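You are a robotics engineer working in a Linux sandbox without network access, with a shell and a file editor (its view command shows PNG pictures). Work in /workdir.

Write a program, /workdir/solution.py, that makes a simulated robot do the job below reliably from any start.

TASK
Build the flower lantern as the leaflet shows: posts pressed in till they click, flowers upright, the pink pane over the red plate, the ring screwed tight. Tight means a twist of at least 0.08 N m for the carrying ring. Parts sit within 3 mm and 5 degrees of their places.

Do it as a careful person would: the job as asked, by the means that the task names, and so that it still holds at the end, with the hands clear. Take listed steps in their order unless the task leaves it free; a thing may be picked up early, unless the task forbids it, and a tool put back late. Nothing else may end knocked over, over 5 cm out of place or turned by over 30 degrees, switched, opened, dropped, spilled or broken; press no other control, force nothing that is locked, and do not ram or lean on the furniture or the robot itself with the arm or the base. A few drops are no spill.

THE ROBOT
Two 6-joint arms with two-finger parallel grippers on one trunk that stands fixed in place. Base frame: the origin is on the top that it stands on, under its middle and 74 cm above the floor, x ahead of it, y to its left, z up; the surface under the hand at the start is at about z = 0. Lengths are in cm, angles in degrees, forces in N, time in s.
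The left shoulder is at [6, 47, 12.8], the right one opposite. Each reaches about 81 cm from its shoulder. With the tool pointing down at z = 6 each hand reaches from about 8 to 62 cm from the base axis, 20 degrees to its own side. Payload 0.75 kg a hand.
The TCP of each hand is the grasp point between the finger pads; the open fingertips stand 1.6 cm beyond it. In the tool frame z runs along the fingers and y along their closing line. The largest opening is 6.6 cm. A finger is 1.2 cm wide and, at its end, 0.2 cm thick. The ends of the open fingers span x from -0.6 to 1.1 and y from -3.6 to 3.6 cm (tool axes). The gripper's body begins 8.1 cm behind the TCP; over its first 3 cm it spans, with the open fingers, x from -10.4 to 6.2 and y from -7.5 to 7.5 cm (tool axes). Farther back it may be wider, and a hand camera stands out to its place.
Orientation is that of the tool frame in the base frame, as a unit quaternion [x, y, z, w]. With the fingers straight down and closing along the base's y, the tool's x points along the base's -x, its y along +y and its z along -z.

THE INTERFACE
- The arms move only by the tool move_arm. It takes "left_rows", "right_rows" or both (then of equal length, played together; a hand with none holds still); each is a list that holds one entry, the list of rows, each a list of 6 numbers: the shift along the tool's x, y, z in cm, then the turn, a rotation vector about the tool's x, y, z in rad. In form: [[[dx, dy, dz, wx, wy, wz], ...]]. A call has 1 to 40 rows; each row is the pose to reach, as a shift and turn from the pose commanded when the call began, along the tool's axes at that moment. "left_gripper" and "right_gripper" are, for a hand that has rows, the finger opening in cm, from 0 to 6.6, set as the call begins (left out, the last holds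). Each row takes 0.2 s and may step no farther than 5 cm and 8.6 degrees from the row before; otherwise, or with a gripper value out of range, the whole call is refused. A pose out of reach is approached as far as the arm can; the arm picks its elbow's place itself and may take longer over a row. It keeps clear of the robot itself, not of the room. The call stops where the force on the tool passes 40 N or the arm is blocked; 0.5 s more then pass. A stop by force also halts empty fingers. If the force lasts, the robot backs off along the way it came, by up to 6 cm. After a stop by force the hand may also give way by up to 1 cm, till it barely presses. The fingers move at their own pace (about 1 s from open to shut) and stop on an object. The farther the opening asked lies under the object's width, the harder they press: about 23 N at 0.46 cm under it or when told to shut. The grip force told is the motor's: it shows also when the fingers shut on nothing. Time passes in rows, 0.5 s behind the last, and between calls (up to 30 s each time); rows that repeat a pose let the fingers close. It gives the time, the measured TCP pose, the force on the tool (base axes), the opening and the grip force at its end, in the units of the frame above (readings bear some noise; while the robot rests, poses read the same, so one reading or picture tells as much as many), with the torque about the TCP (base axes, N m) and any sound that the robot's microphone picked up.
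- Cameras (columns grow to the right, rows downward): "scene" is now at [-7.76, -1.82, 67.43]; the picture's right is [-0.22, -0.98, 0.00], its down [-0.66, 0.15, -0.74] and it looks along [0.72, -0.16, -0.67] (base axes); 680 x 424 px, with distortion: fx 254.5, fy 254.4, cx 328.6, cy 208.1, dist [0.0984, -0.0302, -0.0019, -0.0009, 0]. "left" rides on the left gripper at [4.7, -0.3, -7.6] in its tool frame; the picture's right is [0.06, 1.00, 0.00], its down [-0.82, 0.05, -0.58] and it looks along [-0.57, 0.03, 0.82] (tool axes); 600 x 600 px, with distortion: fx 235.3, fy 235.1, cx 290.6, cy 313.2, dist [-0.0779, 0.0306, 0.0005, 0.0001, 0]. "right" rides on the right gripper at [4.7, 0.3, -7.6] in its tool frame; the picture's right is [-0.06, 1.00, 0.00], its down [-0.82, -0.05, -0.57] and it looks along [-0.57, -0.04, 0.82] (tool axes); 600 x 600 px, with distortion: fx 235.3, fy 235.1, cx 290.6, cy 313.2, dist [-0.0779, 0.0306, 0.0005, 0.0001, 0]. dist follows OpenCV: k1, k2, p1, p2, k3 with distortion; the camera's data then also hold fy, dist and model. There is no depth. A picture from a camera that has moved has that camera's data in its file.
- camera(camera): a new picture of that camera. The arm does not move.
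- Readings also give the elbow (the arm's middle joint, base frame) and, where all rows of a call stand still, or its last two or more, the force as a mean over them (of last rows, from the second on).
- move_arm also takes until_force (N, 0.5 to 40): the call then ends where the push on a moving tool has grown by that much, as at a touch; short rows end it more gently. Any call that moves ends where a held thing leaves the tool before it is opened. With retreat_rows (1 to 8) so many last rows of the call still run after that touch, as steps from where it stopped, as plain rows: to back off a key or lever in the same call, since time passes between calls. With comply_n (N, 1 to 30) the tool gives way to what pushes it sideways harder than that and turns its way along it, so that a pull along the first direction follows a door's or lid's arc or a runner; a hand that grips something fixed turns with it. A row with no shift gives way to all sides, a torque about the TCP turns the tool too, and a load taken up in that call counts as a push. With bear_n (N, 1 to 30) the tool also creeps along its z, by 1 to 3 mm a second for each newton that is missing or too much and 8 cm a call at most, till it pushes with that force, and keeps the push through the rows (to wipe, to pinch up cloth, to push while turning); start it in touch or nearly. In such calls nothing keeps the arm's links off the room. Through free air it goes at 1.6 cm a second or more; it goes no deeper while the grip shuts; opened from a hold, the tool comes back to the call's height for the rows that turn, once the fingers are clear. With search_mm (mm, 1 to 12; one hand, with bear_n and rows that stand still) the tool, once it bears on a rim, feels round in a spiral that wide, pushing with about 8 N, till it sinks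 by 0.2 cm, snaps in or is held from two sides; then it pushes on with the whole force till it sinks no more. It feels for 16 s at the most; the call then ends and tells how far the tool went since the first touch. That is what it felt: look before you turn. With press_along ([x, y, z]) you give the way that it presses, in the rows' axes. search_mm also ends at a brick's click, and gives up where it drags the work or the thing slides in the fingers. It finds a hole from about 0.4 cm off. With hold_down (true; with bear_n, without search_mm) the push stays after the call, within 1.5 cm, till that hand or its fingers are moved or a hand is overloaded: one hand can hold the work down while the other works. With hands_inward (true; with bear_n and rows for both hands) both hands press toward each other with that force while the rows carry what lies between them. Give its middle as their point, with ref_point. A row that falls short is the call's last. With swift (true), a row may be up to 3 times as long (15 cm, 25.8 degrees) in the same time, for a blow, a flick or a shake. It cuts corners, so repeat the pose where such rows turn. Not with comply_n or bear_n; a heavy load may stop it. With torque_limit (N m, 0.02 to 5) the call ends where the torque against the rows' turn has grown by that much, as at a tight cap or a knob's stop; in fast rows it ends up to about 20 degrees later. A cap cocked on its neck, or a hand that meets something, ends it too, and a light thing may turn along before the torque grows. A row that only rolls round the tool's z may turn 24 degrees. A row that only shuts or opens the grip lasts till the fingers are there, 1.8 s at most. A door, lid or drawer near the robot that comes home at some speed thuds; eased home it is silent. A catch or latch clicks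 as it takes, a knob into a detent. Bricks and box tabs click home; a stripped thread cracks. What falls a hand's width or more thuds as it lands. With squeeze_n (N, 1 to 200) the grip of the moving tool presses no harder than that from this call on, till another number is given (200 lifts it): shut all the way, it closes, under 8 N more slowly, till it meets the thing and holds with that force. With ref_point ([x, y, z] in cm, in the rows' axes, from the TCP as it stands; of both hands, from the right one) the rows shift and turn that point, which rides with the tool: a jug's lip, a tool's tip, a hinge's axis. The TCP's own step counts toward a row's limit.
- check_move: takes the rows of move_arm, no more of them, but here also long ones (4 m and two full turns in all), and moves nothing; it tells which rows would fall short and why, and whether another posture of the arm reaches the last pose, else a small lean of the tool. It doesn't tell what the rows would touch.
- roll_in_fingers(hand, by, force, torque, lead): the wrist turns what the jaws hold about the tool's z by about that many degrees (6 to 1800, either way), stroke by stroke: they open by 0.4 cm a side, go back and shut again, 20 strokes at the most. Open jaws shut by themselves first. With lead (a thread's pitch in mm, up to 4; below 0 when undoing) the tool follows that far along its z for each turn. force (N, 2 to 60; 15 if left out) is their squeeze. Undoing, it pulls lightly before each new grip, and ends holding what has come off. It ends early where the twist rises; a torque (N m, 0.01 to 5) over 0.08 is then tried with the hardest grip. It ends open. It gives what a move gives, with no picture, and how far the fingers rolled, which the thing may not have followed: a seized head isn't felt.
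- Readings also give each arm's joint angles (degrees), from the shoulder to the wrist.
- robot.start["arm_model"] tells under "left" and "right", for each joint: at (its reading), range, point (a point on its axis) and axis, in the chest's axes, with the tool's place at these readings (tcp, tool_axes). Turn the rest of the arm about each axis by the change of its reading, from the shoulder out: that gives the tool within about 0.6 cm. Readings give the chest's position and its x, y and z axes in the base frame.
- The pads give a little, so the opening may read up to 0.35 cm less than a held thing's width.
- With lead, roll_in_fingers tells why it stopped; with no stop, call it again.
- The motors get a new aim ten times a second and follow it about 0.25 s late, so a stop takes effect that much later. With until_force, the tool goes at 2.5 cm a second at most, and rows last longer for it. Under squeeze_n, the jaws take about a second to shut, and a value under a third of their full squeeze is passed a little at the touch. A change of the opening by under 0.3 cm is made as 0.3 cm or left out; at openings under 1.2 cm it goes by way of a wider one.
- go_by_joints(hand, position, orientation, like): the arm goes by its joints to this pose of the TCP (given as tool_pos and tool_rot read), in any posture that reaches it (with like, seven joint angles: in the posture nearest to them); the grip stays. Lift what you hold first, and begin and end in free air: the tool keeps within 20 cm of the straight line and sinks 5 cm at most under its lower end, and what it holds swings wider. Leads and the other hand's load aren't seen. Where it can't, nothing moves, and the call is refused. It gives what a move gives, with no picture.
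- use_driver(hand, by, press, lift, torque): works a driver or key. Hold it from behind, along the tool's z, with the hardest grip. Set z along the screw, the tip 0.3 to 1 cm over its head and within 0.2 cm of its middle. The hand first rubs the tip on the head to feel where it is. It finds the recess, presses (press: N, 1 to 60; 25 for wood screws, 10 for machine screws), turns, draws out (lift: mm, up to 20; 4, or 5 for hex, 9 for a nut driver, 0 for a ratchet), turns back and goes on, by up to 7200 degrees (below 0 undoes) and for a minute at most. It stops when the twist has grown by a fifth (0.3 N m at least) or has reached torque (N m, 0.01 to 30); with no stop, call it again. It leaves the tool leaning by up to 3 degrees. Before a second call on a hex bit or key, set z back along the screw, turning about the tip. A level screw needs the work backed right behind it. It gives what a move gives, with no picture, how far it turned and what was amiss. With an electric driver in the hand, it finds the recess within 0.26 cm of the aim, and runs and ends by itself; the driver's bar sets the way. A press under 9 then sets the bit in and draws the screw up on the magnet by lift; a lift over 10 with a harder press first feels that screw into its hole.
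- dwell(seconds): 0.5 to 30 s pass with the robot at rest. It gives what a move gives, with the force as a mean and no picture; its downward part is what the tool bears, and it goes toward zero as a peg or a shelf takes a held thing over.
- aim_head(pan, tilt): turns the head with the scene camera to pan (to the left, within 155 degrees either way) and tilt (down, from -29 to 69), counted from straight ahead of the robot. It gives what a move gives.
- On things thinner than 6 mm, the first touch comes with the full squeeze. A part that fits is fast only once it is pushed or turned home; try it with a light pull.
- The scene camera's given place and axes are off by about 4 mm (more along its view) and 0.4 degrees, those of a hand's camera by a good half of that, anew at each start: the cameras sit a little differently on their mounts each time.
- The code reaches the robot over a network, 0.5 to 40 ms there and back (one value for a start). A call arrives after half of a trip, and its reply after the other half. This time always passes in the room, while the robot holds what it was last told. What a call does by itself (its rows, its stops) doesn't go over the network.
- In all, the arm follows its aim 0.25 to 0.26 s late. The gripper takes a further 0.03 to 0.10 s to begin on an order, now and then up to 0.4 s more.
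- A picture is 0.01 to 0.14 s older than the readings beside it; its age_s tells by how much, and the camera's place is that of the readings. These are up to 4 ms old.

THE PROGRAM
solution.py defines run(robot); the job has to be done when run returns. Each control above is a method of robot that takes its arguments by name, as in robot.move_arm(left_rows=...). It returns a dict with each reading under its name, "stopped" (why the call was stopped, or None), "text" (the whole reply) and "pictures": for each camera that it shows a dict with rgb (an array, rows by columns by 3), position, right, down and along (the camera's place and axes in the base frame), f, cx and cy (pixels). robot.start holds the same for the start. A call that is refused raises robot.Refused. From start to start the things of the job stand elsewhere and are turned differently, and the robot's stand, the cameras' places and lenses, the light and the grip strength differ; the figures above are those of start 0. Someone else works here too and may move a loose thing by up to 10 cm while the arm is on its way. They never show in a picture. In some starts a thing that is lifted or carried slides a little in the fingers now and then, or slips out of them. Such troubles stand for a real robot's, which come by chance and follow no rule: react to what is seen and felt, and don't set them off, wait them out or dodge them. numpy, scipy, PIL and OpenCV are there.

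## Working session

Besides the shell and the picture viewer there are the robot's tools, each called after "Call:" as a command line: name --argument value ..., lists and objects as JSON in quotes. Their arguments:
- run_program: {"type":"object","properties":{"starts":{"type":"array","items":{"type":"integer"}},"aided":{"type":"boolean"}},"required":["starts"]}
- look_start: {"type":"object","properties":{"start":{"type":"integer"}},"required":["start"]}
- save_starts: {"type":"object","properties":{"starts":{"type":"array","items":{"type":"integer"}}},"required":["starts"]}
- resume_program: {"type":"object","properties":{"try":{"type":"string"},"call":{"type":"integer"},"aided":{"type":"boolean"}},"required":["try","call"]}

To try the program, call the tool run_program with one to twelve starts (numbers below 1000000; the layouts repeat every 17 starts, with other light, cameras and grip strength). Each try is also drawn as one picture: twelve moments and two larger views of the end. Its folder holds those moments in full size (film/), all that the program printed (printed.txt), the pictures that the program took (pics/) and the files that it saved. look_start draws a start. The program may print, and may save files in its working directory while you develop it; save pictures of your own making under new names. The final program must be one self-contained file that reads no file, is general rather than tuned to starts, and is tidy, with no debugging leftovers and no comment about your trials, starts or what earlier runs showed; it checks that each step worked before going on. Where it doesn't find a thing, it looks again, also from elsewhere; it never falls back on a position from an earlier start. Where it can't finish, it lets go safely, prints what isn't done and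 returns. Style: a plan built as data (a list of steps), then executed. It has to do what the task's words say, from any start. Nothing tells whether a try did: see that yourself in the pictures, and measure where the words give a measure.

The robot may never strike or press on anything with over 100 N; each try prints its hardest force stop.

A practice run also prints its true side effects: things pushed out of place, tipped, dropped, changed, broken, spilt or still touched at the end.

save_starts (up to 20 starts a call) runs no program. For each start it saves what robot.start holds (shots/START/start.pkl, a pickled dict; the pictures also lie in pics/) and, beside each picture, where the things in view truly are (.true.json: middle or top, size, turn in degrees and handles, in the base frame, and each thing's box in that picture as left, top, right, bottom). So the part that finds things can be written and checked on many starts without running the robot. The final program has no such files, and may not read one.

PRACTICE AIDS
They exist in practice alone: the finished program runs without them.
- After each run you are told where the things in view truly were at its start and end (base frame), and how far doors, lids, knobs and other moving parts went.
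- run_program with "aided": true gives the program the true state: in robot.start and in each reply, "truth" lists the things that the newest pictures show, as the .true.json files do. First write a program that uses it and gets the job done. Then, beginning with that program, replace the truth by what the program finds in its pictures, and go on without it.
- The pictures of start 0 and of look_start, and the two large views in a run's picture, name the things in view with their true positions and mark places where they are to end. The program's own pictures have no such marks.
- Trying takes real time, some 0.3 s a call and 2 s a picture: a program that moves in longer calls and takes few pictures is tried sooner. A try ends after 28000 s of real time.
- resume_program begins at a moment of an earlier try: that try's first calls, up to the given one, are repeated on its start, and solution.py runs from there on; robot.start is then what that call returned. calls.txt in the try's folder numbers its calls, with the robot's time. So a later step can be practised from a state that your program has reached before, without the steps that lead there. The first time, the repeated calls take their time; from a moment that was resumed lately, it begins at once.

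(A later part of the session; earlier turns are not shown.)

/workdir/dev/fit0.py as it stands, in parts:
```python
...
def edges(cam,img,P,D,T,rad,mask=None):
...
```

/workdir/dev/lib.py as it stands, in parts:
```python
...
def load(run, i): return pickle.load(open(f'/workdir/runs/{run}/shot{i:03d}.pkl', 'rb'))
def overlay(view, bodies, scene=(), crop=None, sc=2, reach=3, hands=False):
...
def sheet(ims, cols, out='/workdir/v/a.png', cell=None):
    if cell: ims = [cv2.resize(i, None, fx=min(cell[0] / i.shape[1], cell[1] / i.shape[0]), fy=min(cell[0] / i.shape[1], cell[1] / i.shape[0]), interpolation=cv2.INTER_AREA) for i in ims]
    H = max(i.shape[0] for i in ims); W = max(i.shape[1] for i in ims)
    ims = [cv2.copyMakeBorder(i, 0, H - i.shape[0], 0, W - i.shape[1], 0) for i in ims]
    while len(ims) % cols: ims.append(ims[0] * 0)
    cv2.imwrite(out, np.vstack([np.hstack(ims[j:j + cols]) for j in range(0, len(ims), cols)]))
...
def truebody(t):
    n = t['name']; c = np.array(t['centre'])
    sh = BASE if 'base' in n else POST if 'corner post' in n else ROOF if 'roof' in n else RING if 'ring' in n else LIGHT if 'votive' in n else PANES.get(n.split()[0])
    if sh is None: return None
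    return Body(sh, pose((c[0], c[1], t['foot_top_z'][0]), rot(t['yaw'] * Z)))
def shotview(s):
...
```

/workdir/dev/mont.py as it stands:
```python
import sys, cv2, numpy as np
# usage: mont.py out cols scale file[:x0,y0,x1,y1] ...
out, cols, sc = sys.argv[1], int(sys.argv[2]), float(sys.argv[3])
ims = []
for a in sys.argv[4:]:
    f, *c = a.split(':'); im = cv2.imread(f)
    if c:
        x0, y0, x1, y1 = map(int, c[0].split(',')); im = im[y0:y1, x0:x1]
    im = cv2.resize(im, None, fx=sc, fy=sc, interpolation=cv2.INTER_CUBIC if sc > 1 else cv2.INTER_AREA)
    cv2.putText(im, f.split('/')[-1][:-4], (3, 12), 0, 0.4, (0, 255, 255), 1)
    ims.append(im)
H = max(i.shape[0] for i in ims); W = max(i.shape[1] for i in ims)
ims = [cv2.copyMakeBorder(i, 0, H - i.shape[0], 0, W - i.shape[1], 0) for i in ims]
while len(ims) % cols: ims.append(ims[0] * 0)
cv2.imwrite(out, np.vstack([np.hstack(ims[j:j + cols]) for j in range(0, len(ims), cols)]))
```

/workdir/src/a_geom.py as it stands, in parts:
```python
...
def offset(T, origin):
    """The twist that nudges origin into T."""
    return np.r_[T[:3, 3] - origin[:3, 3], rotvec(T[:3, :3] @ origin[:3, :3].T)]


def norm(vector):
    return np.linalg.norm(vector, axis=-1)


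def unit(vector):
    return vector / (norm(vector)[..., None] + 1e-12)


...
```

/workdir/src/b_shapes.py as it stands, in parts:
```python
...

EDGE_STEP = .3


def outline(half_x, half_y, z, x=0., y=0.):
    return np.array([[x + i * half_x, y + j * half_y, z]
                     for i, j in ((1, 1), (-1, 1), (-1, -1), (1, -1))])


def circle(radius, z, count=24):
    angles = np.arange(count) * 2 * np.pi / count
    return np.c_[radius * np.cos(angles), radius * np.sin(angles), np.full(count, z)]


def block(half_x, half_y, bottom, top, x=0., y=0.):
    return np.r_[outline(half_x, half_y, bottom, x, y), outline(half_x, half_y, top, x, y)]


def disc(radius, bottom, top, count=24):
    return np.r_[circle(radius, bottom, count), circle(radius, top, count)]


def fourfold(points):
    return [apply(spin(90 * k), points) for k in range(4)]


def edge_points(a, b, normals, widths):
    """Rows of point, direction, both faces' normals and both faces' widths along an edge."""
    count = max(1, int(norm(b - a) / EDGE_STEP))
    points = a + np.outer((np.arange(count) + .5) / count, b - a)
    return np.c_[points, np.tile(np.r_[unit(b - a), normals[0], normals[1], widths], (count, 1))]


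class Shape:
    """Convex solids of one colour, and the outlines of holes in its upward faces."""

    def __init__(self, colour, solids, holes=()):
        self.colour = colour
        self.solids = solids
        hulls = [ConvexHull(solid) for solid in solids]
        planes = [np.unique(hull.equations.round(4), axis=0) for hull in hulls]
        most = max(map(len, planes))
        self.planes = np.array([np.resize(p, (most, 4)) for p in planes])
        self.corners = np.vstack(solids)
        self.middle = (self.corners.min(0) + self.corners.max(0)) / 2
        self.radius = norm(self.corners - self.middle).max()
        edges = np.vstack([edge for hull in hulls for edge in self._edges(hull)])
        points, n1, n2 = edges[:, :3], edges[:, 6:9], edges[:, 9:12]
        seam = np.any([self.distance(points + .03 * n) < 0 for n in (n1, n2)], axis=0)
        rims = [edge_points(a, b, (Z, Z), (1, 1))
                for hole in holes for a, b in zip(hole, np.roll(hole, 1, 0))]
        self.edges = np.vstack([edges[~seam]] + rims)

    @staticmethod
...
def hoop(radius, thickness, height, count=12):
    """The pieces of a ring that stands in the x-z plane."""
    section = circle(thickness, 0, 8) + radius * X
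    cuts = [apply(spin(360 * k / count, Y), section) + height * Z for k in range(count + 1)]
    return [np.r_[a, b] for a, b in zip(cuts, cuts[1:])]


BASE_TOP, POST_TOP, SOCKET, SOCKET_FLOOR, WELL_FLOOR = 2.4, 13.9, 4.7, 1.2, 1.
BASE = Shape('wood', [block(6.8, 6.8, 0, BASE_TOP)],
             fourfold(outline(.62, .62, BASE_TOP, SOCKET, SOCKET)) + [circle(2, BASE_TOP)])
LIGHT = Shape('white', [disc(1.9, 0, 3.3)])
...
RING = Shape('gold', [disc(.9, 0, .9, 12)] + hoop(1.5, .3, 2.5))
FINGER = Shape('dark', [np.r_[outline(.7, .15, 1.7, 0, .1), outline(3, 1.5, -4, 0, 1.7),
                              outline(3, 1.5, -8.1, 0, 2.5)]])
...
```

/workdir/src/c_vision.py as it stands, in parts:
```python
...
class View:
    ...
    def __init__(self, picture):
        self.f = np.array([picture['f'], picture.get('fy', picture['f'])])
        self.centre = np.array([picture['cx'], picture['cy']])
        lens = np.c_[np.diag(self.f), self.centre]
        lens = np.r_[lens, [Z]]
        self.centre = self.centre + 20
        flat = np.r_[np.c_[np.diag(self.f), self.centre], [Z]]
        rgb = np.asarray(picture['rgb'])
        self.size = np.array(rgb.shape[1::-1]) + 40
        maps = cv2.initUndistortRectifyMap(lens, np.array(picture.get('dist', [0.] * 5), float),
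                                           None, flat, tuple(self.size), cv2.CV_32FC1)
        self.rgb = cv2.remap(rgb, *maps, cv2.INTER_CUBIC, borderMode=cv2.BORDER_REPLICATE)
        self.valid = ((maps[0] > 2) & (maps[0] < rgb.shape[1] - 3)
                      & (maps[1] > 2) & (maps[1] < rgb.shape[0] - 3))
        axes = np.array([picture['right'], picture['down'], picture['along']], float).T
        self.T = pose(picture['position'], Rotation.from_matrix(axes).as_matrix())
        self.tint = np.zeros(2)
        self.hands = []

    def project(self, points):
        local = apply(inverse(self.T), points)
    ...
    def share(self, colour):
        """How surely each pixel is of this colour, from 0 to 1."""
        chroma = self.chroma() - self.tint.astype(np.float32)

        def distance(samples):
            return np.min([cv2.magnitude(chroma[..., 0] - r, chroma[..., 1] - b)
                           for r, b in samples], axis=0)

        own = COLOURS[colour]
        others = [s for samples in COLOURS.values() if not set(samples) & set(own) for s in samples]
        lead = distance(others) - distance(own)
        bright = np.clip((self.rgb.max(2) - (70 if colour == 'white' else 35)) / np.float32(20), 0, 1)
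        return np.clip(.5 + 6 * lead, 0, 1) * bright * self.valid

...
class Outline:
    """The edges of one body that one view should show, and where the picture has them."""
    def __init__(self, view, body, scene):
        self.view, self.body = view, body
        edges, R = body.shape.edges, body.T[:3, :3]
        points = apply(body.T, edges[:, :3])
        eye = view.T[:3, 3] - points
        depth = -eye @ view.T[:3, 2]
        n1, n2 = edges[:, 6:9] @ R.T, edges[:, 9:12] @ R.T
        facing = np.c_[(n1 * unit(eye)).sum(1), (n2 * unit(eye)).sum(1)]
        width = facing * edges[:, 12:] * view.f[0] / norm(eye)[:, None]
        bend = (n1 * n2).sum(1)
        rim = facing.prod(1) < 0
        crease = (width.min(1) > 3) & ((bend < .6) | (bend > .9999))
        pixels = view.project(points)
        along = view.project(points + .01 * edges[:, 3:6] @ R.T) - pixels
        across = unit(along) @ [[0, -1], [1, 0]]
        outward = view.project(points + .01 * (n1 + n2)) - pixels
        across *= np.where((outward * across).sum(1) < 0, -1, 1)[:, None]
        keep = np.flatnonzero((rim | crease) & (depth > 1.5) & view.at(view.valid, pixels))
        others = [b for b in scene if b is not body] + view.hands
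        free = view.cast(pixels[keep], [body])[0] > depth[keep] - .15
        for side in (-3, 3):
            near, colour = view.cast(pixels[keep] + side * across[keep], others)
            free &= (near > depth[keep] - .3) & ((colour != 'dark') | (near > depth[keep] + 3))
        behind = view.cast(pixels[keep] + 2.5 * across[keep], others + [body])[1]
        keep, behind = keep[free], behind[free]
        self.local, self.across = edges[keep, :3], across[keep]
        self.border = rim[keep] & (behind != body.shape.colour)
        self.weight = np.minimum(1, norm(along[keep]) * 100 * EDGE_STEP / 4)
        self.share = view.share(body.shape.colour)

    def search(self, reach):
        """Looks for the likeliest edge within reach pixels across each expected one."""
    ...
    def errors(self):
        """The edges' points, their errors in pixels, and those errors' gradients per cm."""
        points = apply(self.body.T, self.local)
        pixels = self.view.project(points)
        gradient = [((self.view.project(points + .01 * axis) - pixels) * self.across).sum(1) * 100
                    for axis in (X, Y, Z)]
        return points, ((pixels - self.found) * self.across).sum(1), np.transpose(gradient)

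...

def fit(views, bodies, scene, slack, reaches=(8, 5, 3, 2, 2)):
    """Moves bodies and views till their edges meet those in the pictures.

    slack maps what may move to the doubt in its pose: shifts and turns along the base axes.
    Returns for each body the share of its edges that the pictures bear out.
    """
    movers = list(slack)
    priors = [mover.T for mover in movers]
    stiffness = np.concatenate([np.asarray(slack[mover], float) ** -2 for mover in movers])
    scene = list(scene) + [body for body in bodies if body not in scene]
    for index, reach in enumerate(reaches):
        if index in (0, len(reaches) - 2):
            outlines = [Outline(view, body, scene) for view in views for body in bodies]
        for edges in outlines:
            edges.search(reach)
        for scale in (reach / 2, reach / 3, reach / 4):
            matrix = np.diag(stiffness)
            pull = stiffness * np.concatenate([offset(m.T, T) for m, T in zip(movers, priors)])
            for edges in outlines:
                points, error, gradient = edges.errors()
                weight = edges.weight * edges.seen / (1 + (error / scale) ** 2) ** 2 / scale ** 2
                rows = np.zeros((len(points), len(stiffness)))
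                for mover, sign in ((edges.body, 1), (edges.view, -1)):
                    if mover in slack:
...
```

View /workdir/v/a.png

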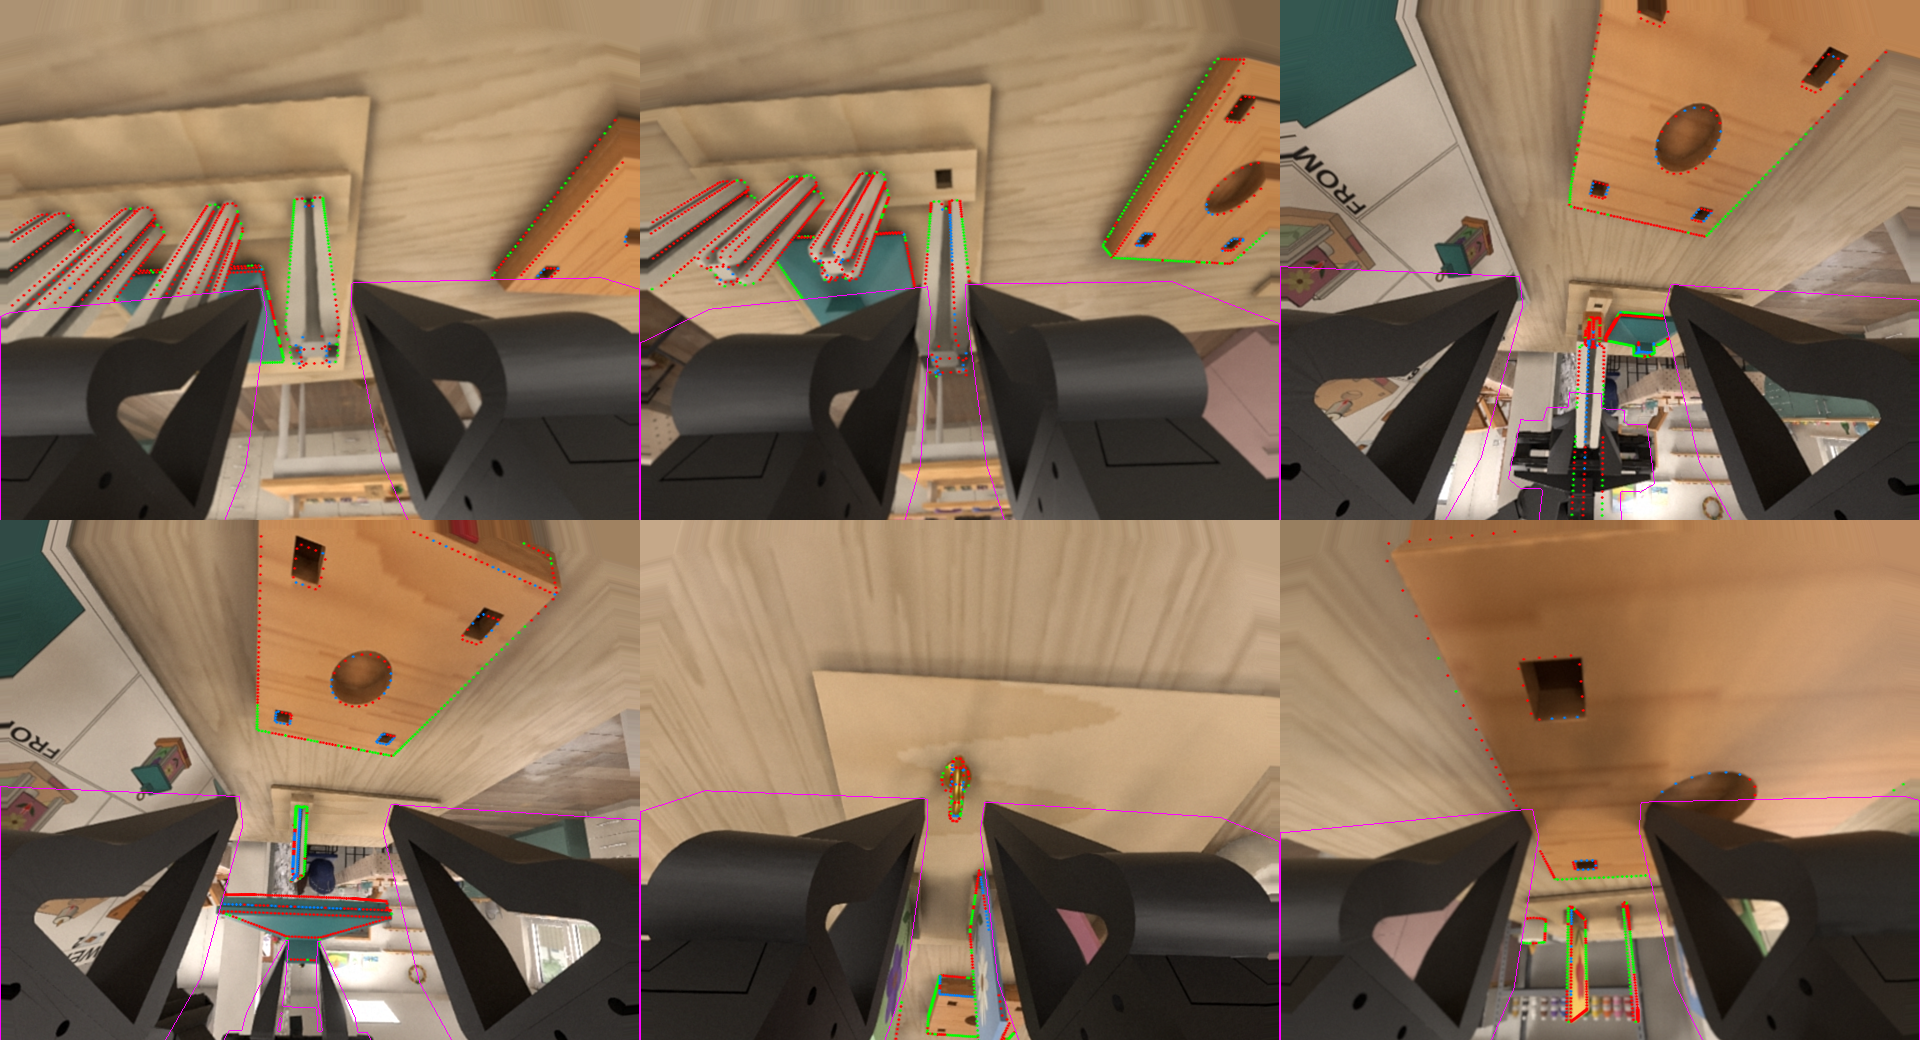

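```bash
cd /workdir/dev; python - <<'EOF'
p='../src/b_shapes.py'; s=open(p).read()
a=s.index("FINGER = "); b=s.index("PALM = ")
s=s[:a]+"""FINGER = Shape('dark', [np.r_[outline(.55, .1, 1.6, 0, .15), outline(2.9, .7, -5.5, 0, 1.4)],
                        block(2.2, 1.6, -8.1, -3.8, 0, 2.3)])
"""+s[b:]
open(p,'w').write(s)
p='../src/c_vision.py'; s=open(p).read()
s=s.replace('''        """How surely each pixel is of this colour, from 0 to 1."""
        chroma''','''        """How surely each pixel is of this colour, from 0 to 1."""
        if colour not in self.shares:
            self.shares[colour] = self._share(colour)
        return self.shares[colour]

    def _share(self, colour):
        chroma''').replace("        self.hands = []\n","        self.hands = []\n        self.shares = {}\n")
open(p,'w').write(s)
EOF
cat > t.py <<'EOF'
from lib import *
ims=[]
FREE=[.5,.5,.5,3,3,3]
def test(run,i,name,k=0,sc=3,slack=FREE):
    s=load(run,i); v=shotview(s); tr=[t for t in s['truth'] if truebody(t)]; B=[truebody(t) for t in tr]
    c=[b for b,t in zip(B,tr) if name in t['name']]; b=sorted(c,key=lambda b:norm(b.middle-v.tools[s['cam']][:3,3]))[k]; T0=b.T
    t=time.time(); q=fit([v],[b],B,{b:slack}); print(run,i,name,offset(b.T,T0),np.round(q,2),'%.2f'%(time.time()-t))
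    ims.append(overlay(v,[b],B,crop='auto',sc=sc,hands=True))
test('007_start0',0,'corner',sc=5);test('007_start0',3,'corner',sc=4);test('007_start0',5,'corner',sc=4);test('007_start0',0,'corner',1,sc=4)
test('008_start0',0,'roof');test('008_start0',6,'roof');test('008_start0',11,'ring',sc=6);test('010_start0',7,'votive',sc=5)
test('010_start0',9,'votive',sc=5);test('004_start0',1,'blue');test('004_start0',5,'ring',sc=6);test('004_start0',11,'roof')
sheet(ims,4,cell=(480,480))
EOF
python t.py
```

```text
007_start0 0 corner [-0.08  0.02  0.01 -0.15 -0.48 -0.43] [0.95] 0.21
007_start0 3 corner [ 0.02  0.19  0.18  1.44 -1.08 -0.11] [0.81] 0.21
007_start0 5 corner [ 0.02  0.34  0.11 -0.1  -0.95 -0.76] [0.92] 0.19
007_start0 0 corner [-0.07 -0.02 -0.06 -0.39 -0.4   0.08] [0.92] 0.20
008_start0 0 roof [-0.22 -0.04 -0.18 -0.09  0.11  0.39] [0.9] 0.21
008_start0 6 roof [ 0.03  0.19  0.24 -0.63 -0.01 -0.59] [0.95] 0.21
008_start0 11 ring [ 0.22  0.1   0.21 -0.1  -1.13  0.62] [0.66] 0.18
010_start0 7 votive [ 0.08  0.3   0.08 -1.18 -1.11 -0.11] [0.77] 0.17
010_start0 9 votive [ 0.28 -0.02 -0.28  2.03  1.14  0.33] [0.63] 0.20
004_start0 1 blue [-0.17 -0.34 -0.13 -2.46  0.78  1.1 ] [0.8] 0.21
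004_start0 5 ring [ 0.24  0.15 -0.2   1.05  0.76 -1.25] [0.61] 0.16
004_start0 11 roof [-0.16 -0.08 -0.22 -0.09 -0.08  0.3 ] [0.99] 0.21
```

View /workdir/v/a.png

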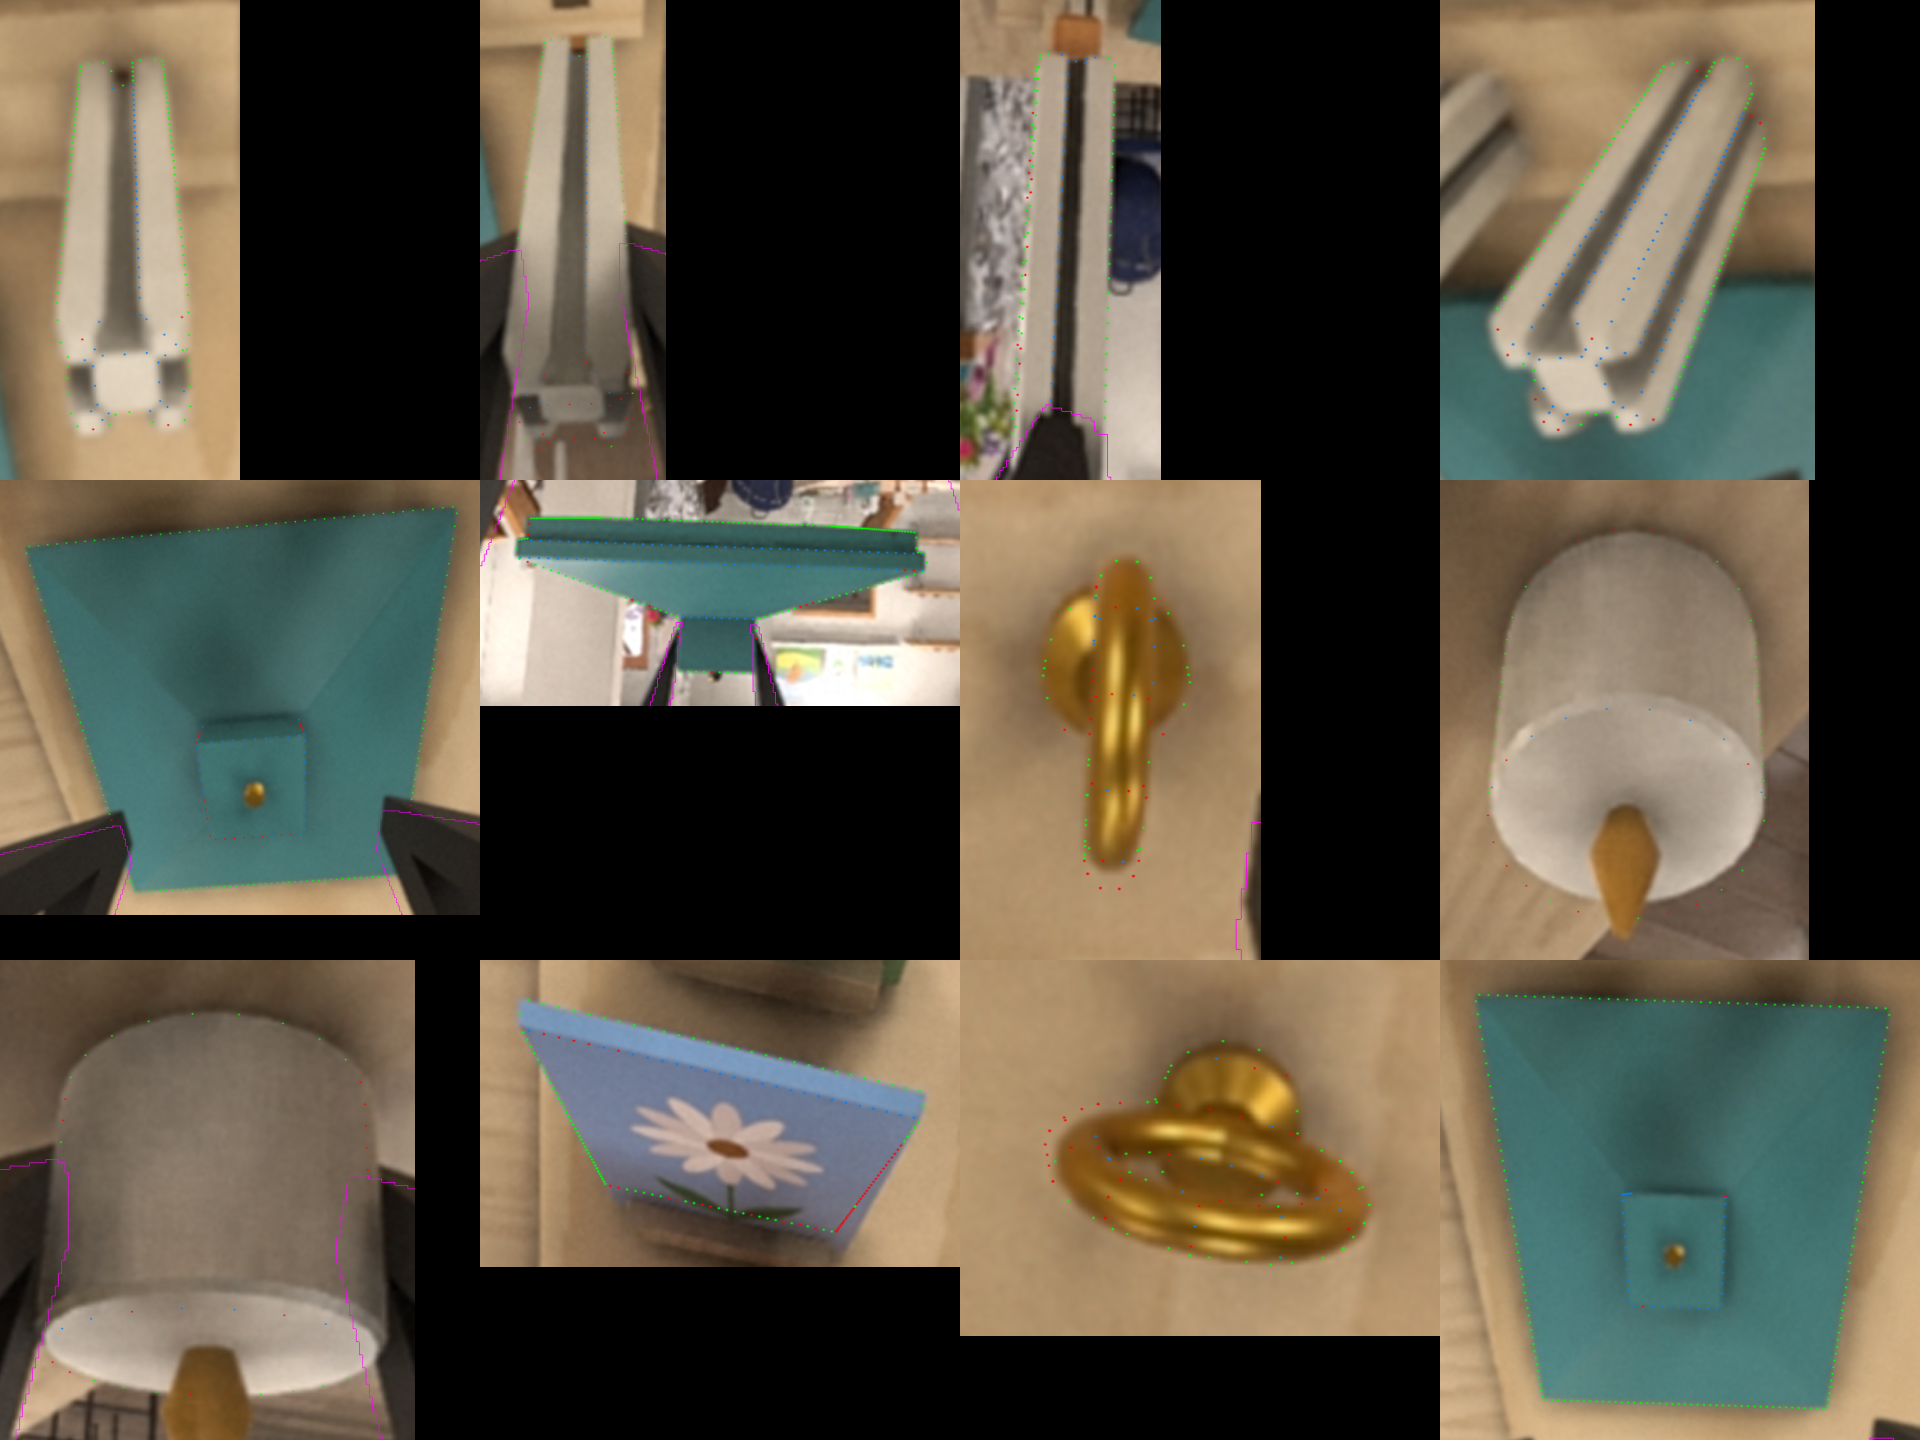

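```bash
cd /workdir/dev; python - <<'EOF'
p='../src/b_shapes.py'; s=open(p).read()
s=s.replace('''EDGE_STEP = .3

''','')
s=s.replace('''    """Rows of point, direction, both faces' normals and both faces' widths along an edge."""
    count = max(1, int(norm(b - a) / EDGE_STEP))
    points = a + np.outer((np.arange(count) + .5) / count, b - a)
    return np.c_[points, np.tile(np.r_[unit(b - a), normals[0], normals[1], widths], (count, 1))]
''','''    """Rows of point, step to the next, both faces' normals and their widths along an edge."""
    count = int(np.ceil(4 * norm(b - a) ** .7))
    points = a + np.outer((np.arange(count) + .5) / count, b - a)
    return np.c_[points, np.tile(np.r_[(b - a) / count, normals[0], normals[1], widths], (count, 1))]


def rim(points):
    return [(a, b, Z) for a, b in zip(points, np.roll(points, 1, 0))]
''')
s=s.replace('''"""Convex solids of one colour, and the outlines of holes in its upward faces."""

    def __init__(self, colour, solids, holes=()):''','''"""Convex solids of one colour, and marks on their faces: lines as (start, end, normal)."""

    def __init__(self, colour, solids, marks=()):''')
s=s.replace('''        rims = [edge_points(a, b, (Z, Z), (1, 1))
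                for hole in holes for a, b in zip(hole, np.roll(hole, 1, 0))]
        self.edges = np.vstack([edges[~seam]] + rims)
''','''        self.edges = np.vstack([edges[~seam]] + [edge_points(a, b, (n, n), (1, 1)) for a, b, n in marks])
''')
s=s.replace("fourfold(outline(.62, .62, BASE_TOP, SOCKET, SOCKET)) + [circle(2, BASE_TOP)])","sum(map(rim, fourfold(outline(.62, .62, BASE_TOP, SOCKET, SOCKET))), rim(circle(2, BASE_TOP))))")
open(p,'w').write(s)
p='../src/c_vision.py'; s=open(p).read()
s=s.replace("norm(along[keep]) * 100 * EDGE_STEP / 4","norm(along[keep]) * 100 / 4")
s=s.replace("rim = facing","contour = facing").replace("(rim | crease)","(contour | crease)").replace("rim[keep]","contour[keep]")
s=s.replace("reaches=(8, 5, 3, 2, 2)","reaches=(9, 7, 5, 3, 2, 2)").replace("for scale in (reach / 2, reach / 3, reach / 4):","for scale in (reach * .7, reach * .5, reach * .35):")
open(p,'w').write(s)
EOF
cat > t.py <<'EOF'
from lib import *
FREE=[.5,.5,.5,3,3,3]
def mk_post(p):
    i,z1,a,b,c,zc=p
    return Shape('white',[block(c,c,1.2,zc),block(.6,.6,.1,1.2)]+fourfold(np.r_[block((.9-i)/2,(.9-i)/2,1.2,z1,(.9+i)/2,(.9+i)/2),outline((b-a)/2,(b-a)/2,12.7,(a+b)/2,(a+b)/2)]),
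                 [m for y in (-i,i) for m in fourfold(np.array([[.9,y,1.2],[.9,y,z1],X]))])
def mk_ring(p): return Shape('gold',[disc(p[0],0,p[1],12)]+hoop(p[2],p[3],p[4],16))
def mk_light(p): return Shape('white',[np.r_[disc(1.9,0,p[0]),circle(p[1],p[2])]])
def mk_roof(p): return Shape('teal',[block(p[0],p[0],0,p[1]),np.r_[block(6.8,6.8,p[1],p[2]),outline(p[3],p[3],p[4])],block(p[3],p[3],p[4],p[5])])
def dims(mk,p,name,shots,steps=(.1,.05,.025)):
    D=[]
    for run,i,k in shots:
        s=load(run,i); v=shotview(s); tr=[t for t in s['truth'] if truebody(t)]; B=[truebody(t) for t in tr]
        c=[b for b,t in zip(B,tr) if name in t['name']]; b=sorted(c,key=lambda b:norm(b.middle-v.tools[s['cam']][:3,3]))[k]; b.T0=b.T; b.shape=mk(p)
        fit([v],[b],B,{b:FREE}); D.append((v,b,[x for x in B if norm(x.middle-b.middle)<9]))
    def cost(p,keep=False):
        sh=mk(p); c=0
        for v,b,B in D:
            T=b.T; b.shape=sh; fit([v],[b],B,{b:FREE},(3,2)); o=Outline(v,b,B); o.search(3); e=o.errors()[1]
            c+=o.weight@np.where(o.seen,np.minimum(np.abs(e),2),2)/o.weight.sum()
            if not keep: b.T=T
        return c/len(D)
    p=np.array(p,float); best=cost(p,True); print(name,best)
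    for st in steps:
        for it in range(3):
            b0=best
            for j in range(len(p)):
                for sg in (1,-1):
                    q=p.copy(); q[j]+=sg*st
                    try: c=cost(q)
                    except Exception: continue
                    if c<best-1e-3: p=q; best=cost(p,True); break
            if b0==best: break
        print(st,best,p.round(3).tolist())
    cost(p,True)
    for v,b,B in D: print(offset(b.T,b.T0)); ims.append(overlay(v,[b],B,crop='auto',sc=5))
ims=[]
if sys.argv[1]=='a':
  dims(mk_post,[.24,12.2,.4,.75,.45,12.7],'corner',[('007_start0',0,0),('007_start0',1,0),('007_start0',3,0),('007_start0',0,1)])
  dims(mk_light,[3.1,1.8,3.2],'votive',[('010_start0',7,0),('010_start0',8,0),('010_start0',10,0),('010_start0',14,0)])
else:
  dims(mk_ring,[.9,.9,1.45,.3,2.5],'ring',[('008_start0',11,0),('004_start0',5,0),('004_start0',4,0),('008_start0',14,0)])
  dims(mk_roof,[6.55,.7,1.25,1.6,3.85,5.95],'roof',[('008_start0',0,0),('008_start0',6,0),('008_start0',4,0),('004_start0',11,0)])
sheet(ims,4,cell=(480,400),out='/workdir/v/%s.png'%sys.argv[1])
EOF
export OMP_NUM_THREADS=1 OPENBLAS_NUM_THREADS=1; python t.py a > /tmp/a.txt 2>&1 & python t.py b; wait; cat /tmp/a.txt; cd ..; python dev/mont.py v/c.png 1 1 v/a.png v/b.png
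```

```text
ring 0.9606165082630551
0.1 0.9479742525330165 [0.9, 0.9, 1.45, 0.3, 2.5]
0.05 0.9400234658450846 [0.9, 0.85, 1.5, 0.3, 2.5]
0.025 0.9010877858025155 [0.925, 0.825, 1.525, 0.275, 2.525]
[ 0.26 -0.1  -0.68  0.03 -1.92  0.82]
[ 0.42  0.1  -0.76 -0.66  1.6   0.15]
[ 0.08  0.58  0.86  4.1   0.84 -4.46]
[ 0.13  0.61 -0.06 -5.28 -1.56 -2.77]
roof 0.296947143774717
0.1 0.2917184342894392 [6.65, 0.7, 1.25, 1.6, 3.85, 5.95]
0.05 0.27471016514409957 [6.6, 0.75, 1.25, 1.6, 3.85, 5.95]
0.025 0.25645790580717726 [6.6, 0.75, 1.275, 1.575, 3.875, 5.95]
[-0.22 -0.04 -0.2  -0.16  0.01  0.41]
[ 0.02  0.19  0.23 -0.83 -0.03 -0.22]
[-0.08  0.36  0.17  0.1   0.53 -1.86]
[-0.16 -0.09 -0.24  0.14 -0.    0.29]
corner 0.36240584664681935
0.1 0.3220486300421329 [0.24, 12.2, 0.4, 0.75, 0.45, 12.6]
0.05 0.3220486300421329 [0.24, 12.2, 0.4, 0.75, 0.45, 12.6]
0.025 0.31183876985094855 [0.24, 12.225, 0.375, 0.75, 0.475, 12.6]
[-0.07  0.03 -0.02 -0.09 -0.28 -0.42]
[-0.1   0.05 -0.07 -0.11 -0.27 -0.63]
[ 0.11  0.18 -0.02  1.42 -1.52 -0.4 ]
[-0.07 -0.03 -0.02 -0.32 -0.33  0.01]
votive 0.6104233733051533
0.1 0.6104233733051533 [3.1, 1.8, 3.2]
0.05 0.6104233733051533 [3.1, 1.8, 3.2]
0.025 0.6104233733051533 [3.1, 1.8, 3.2]
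[ 0.13  0.17 -0.21  2.02  2.3  -0.47]
[ 0.15  0.18 -0.09  2.24  0.23  0.77]
[-0.1   0.32  0.38  2.63 -4.81 -2.18]
[-0.02  0.2   0.   -1.06 -0.47 -0.93]
```

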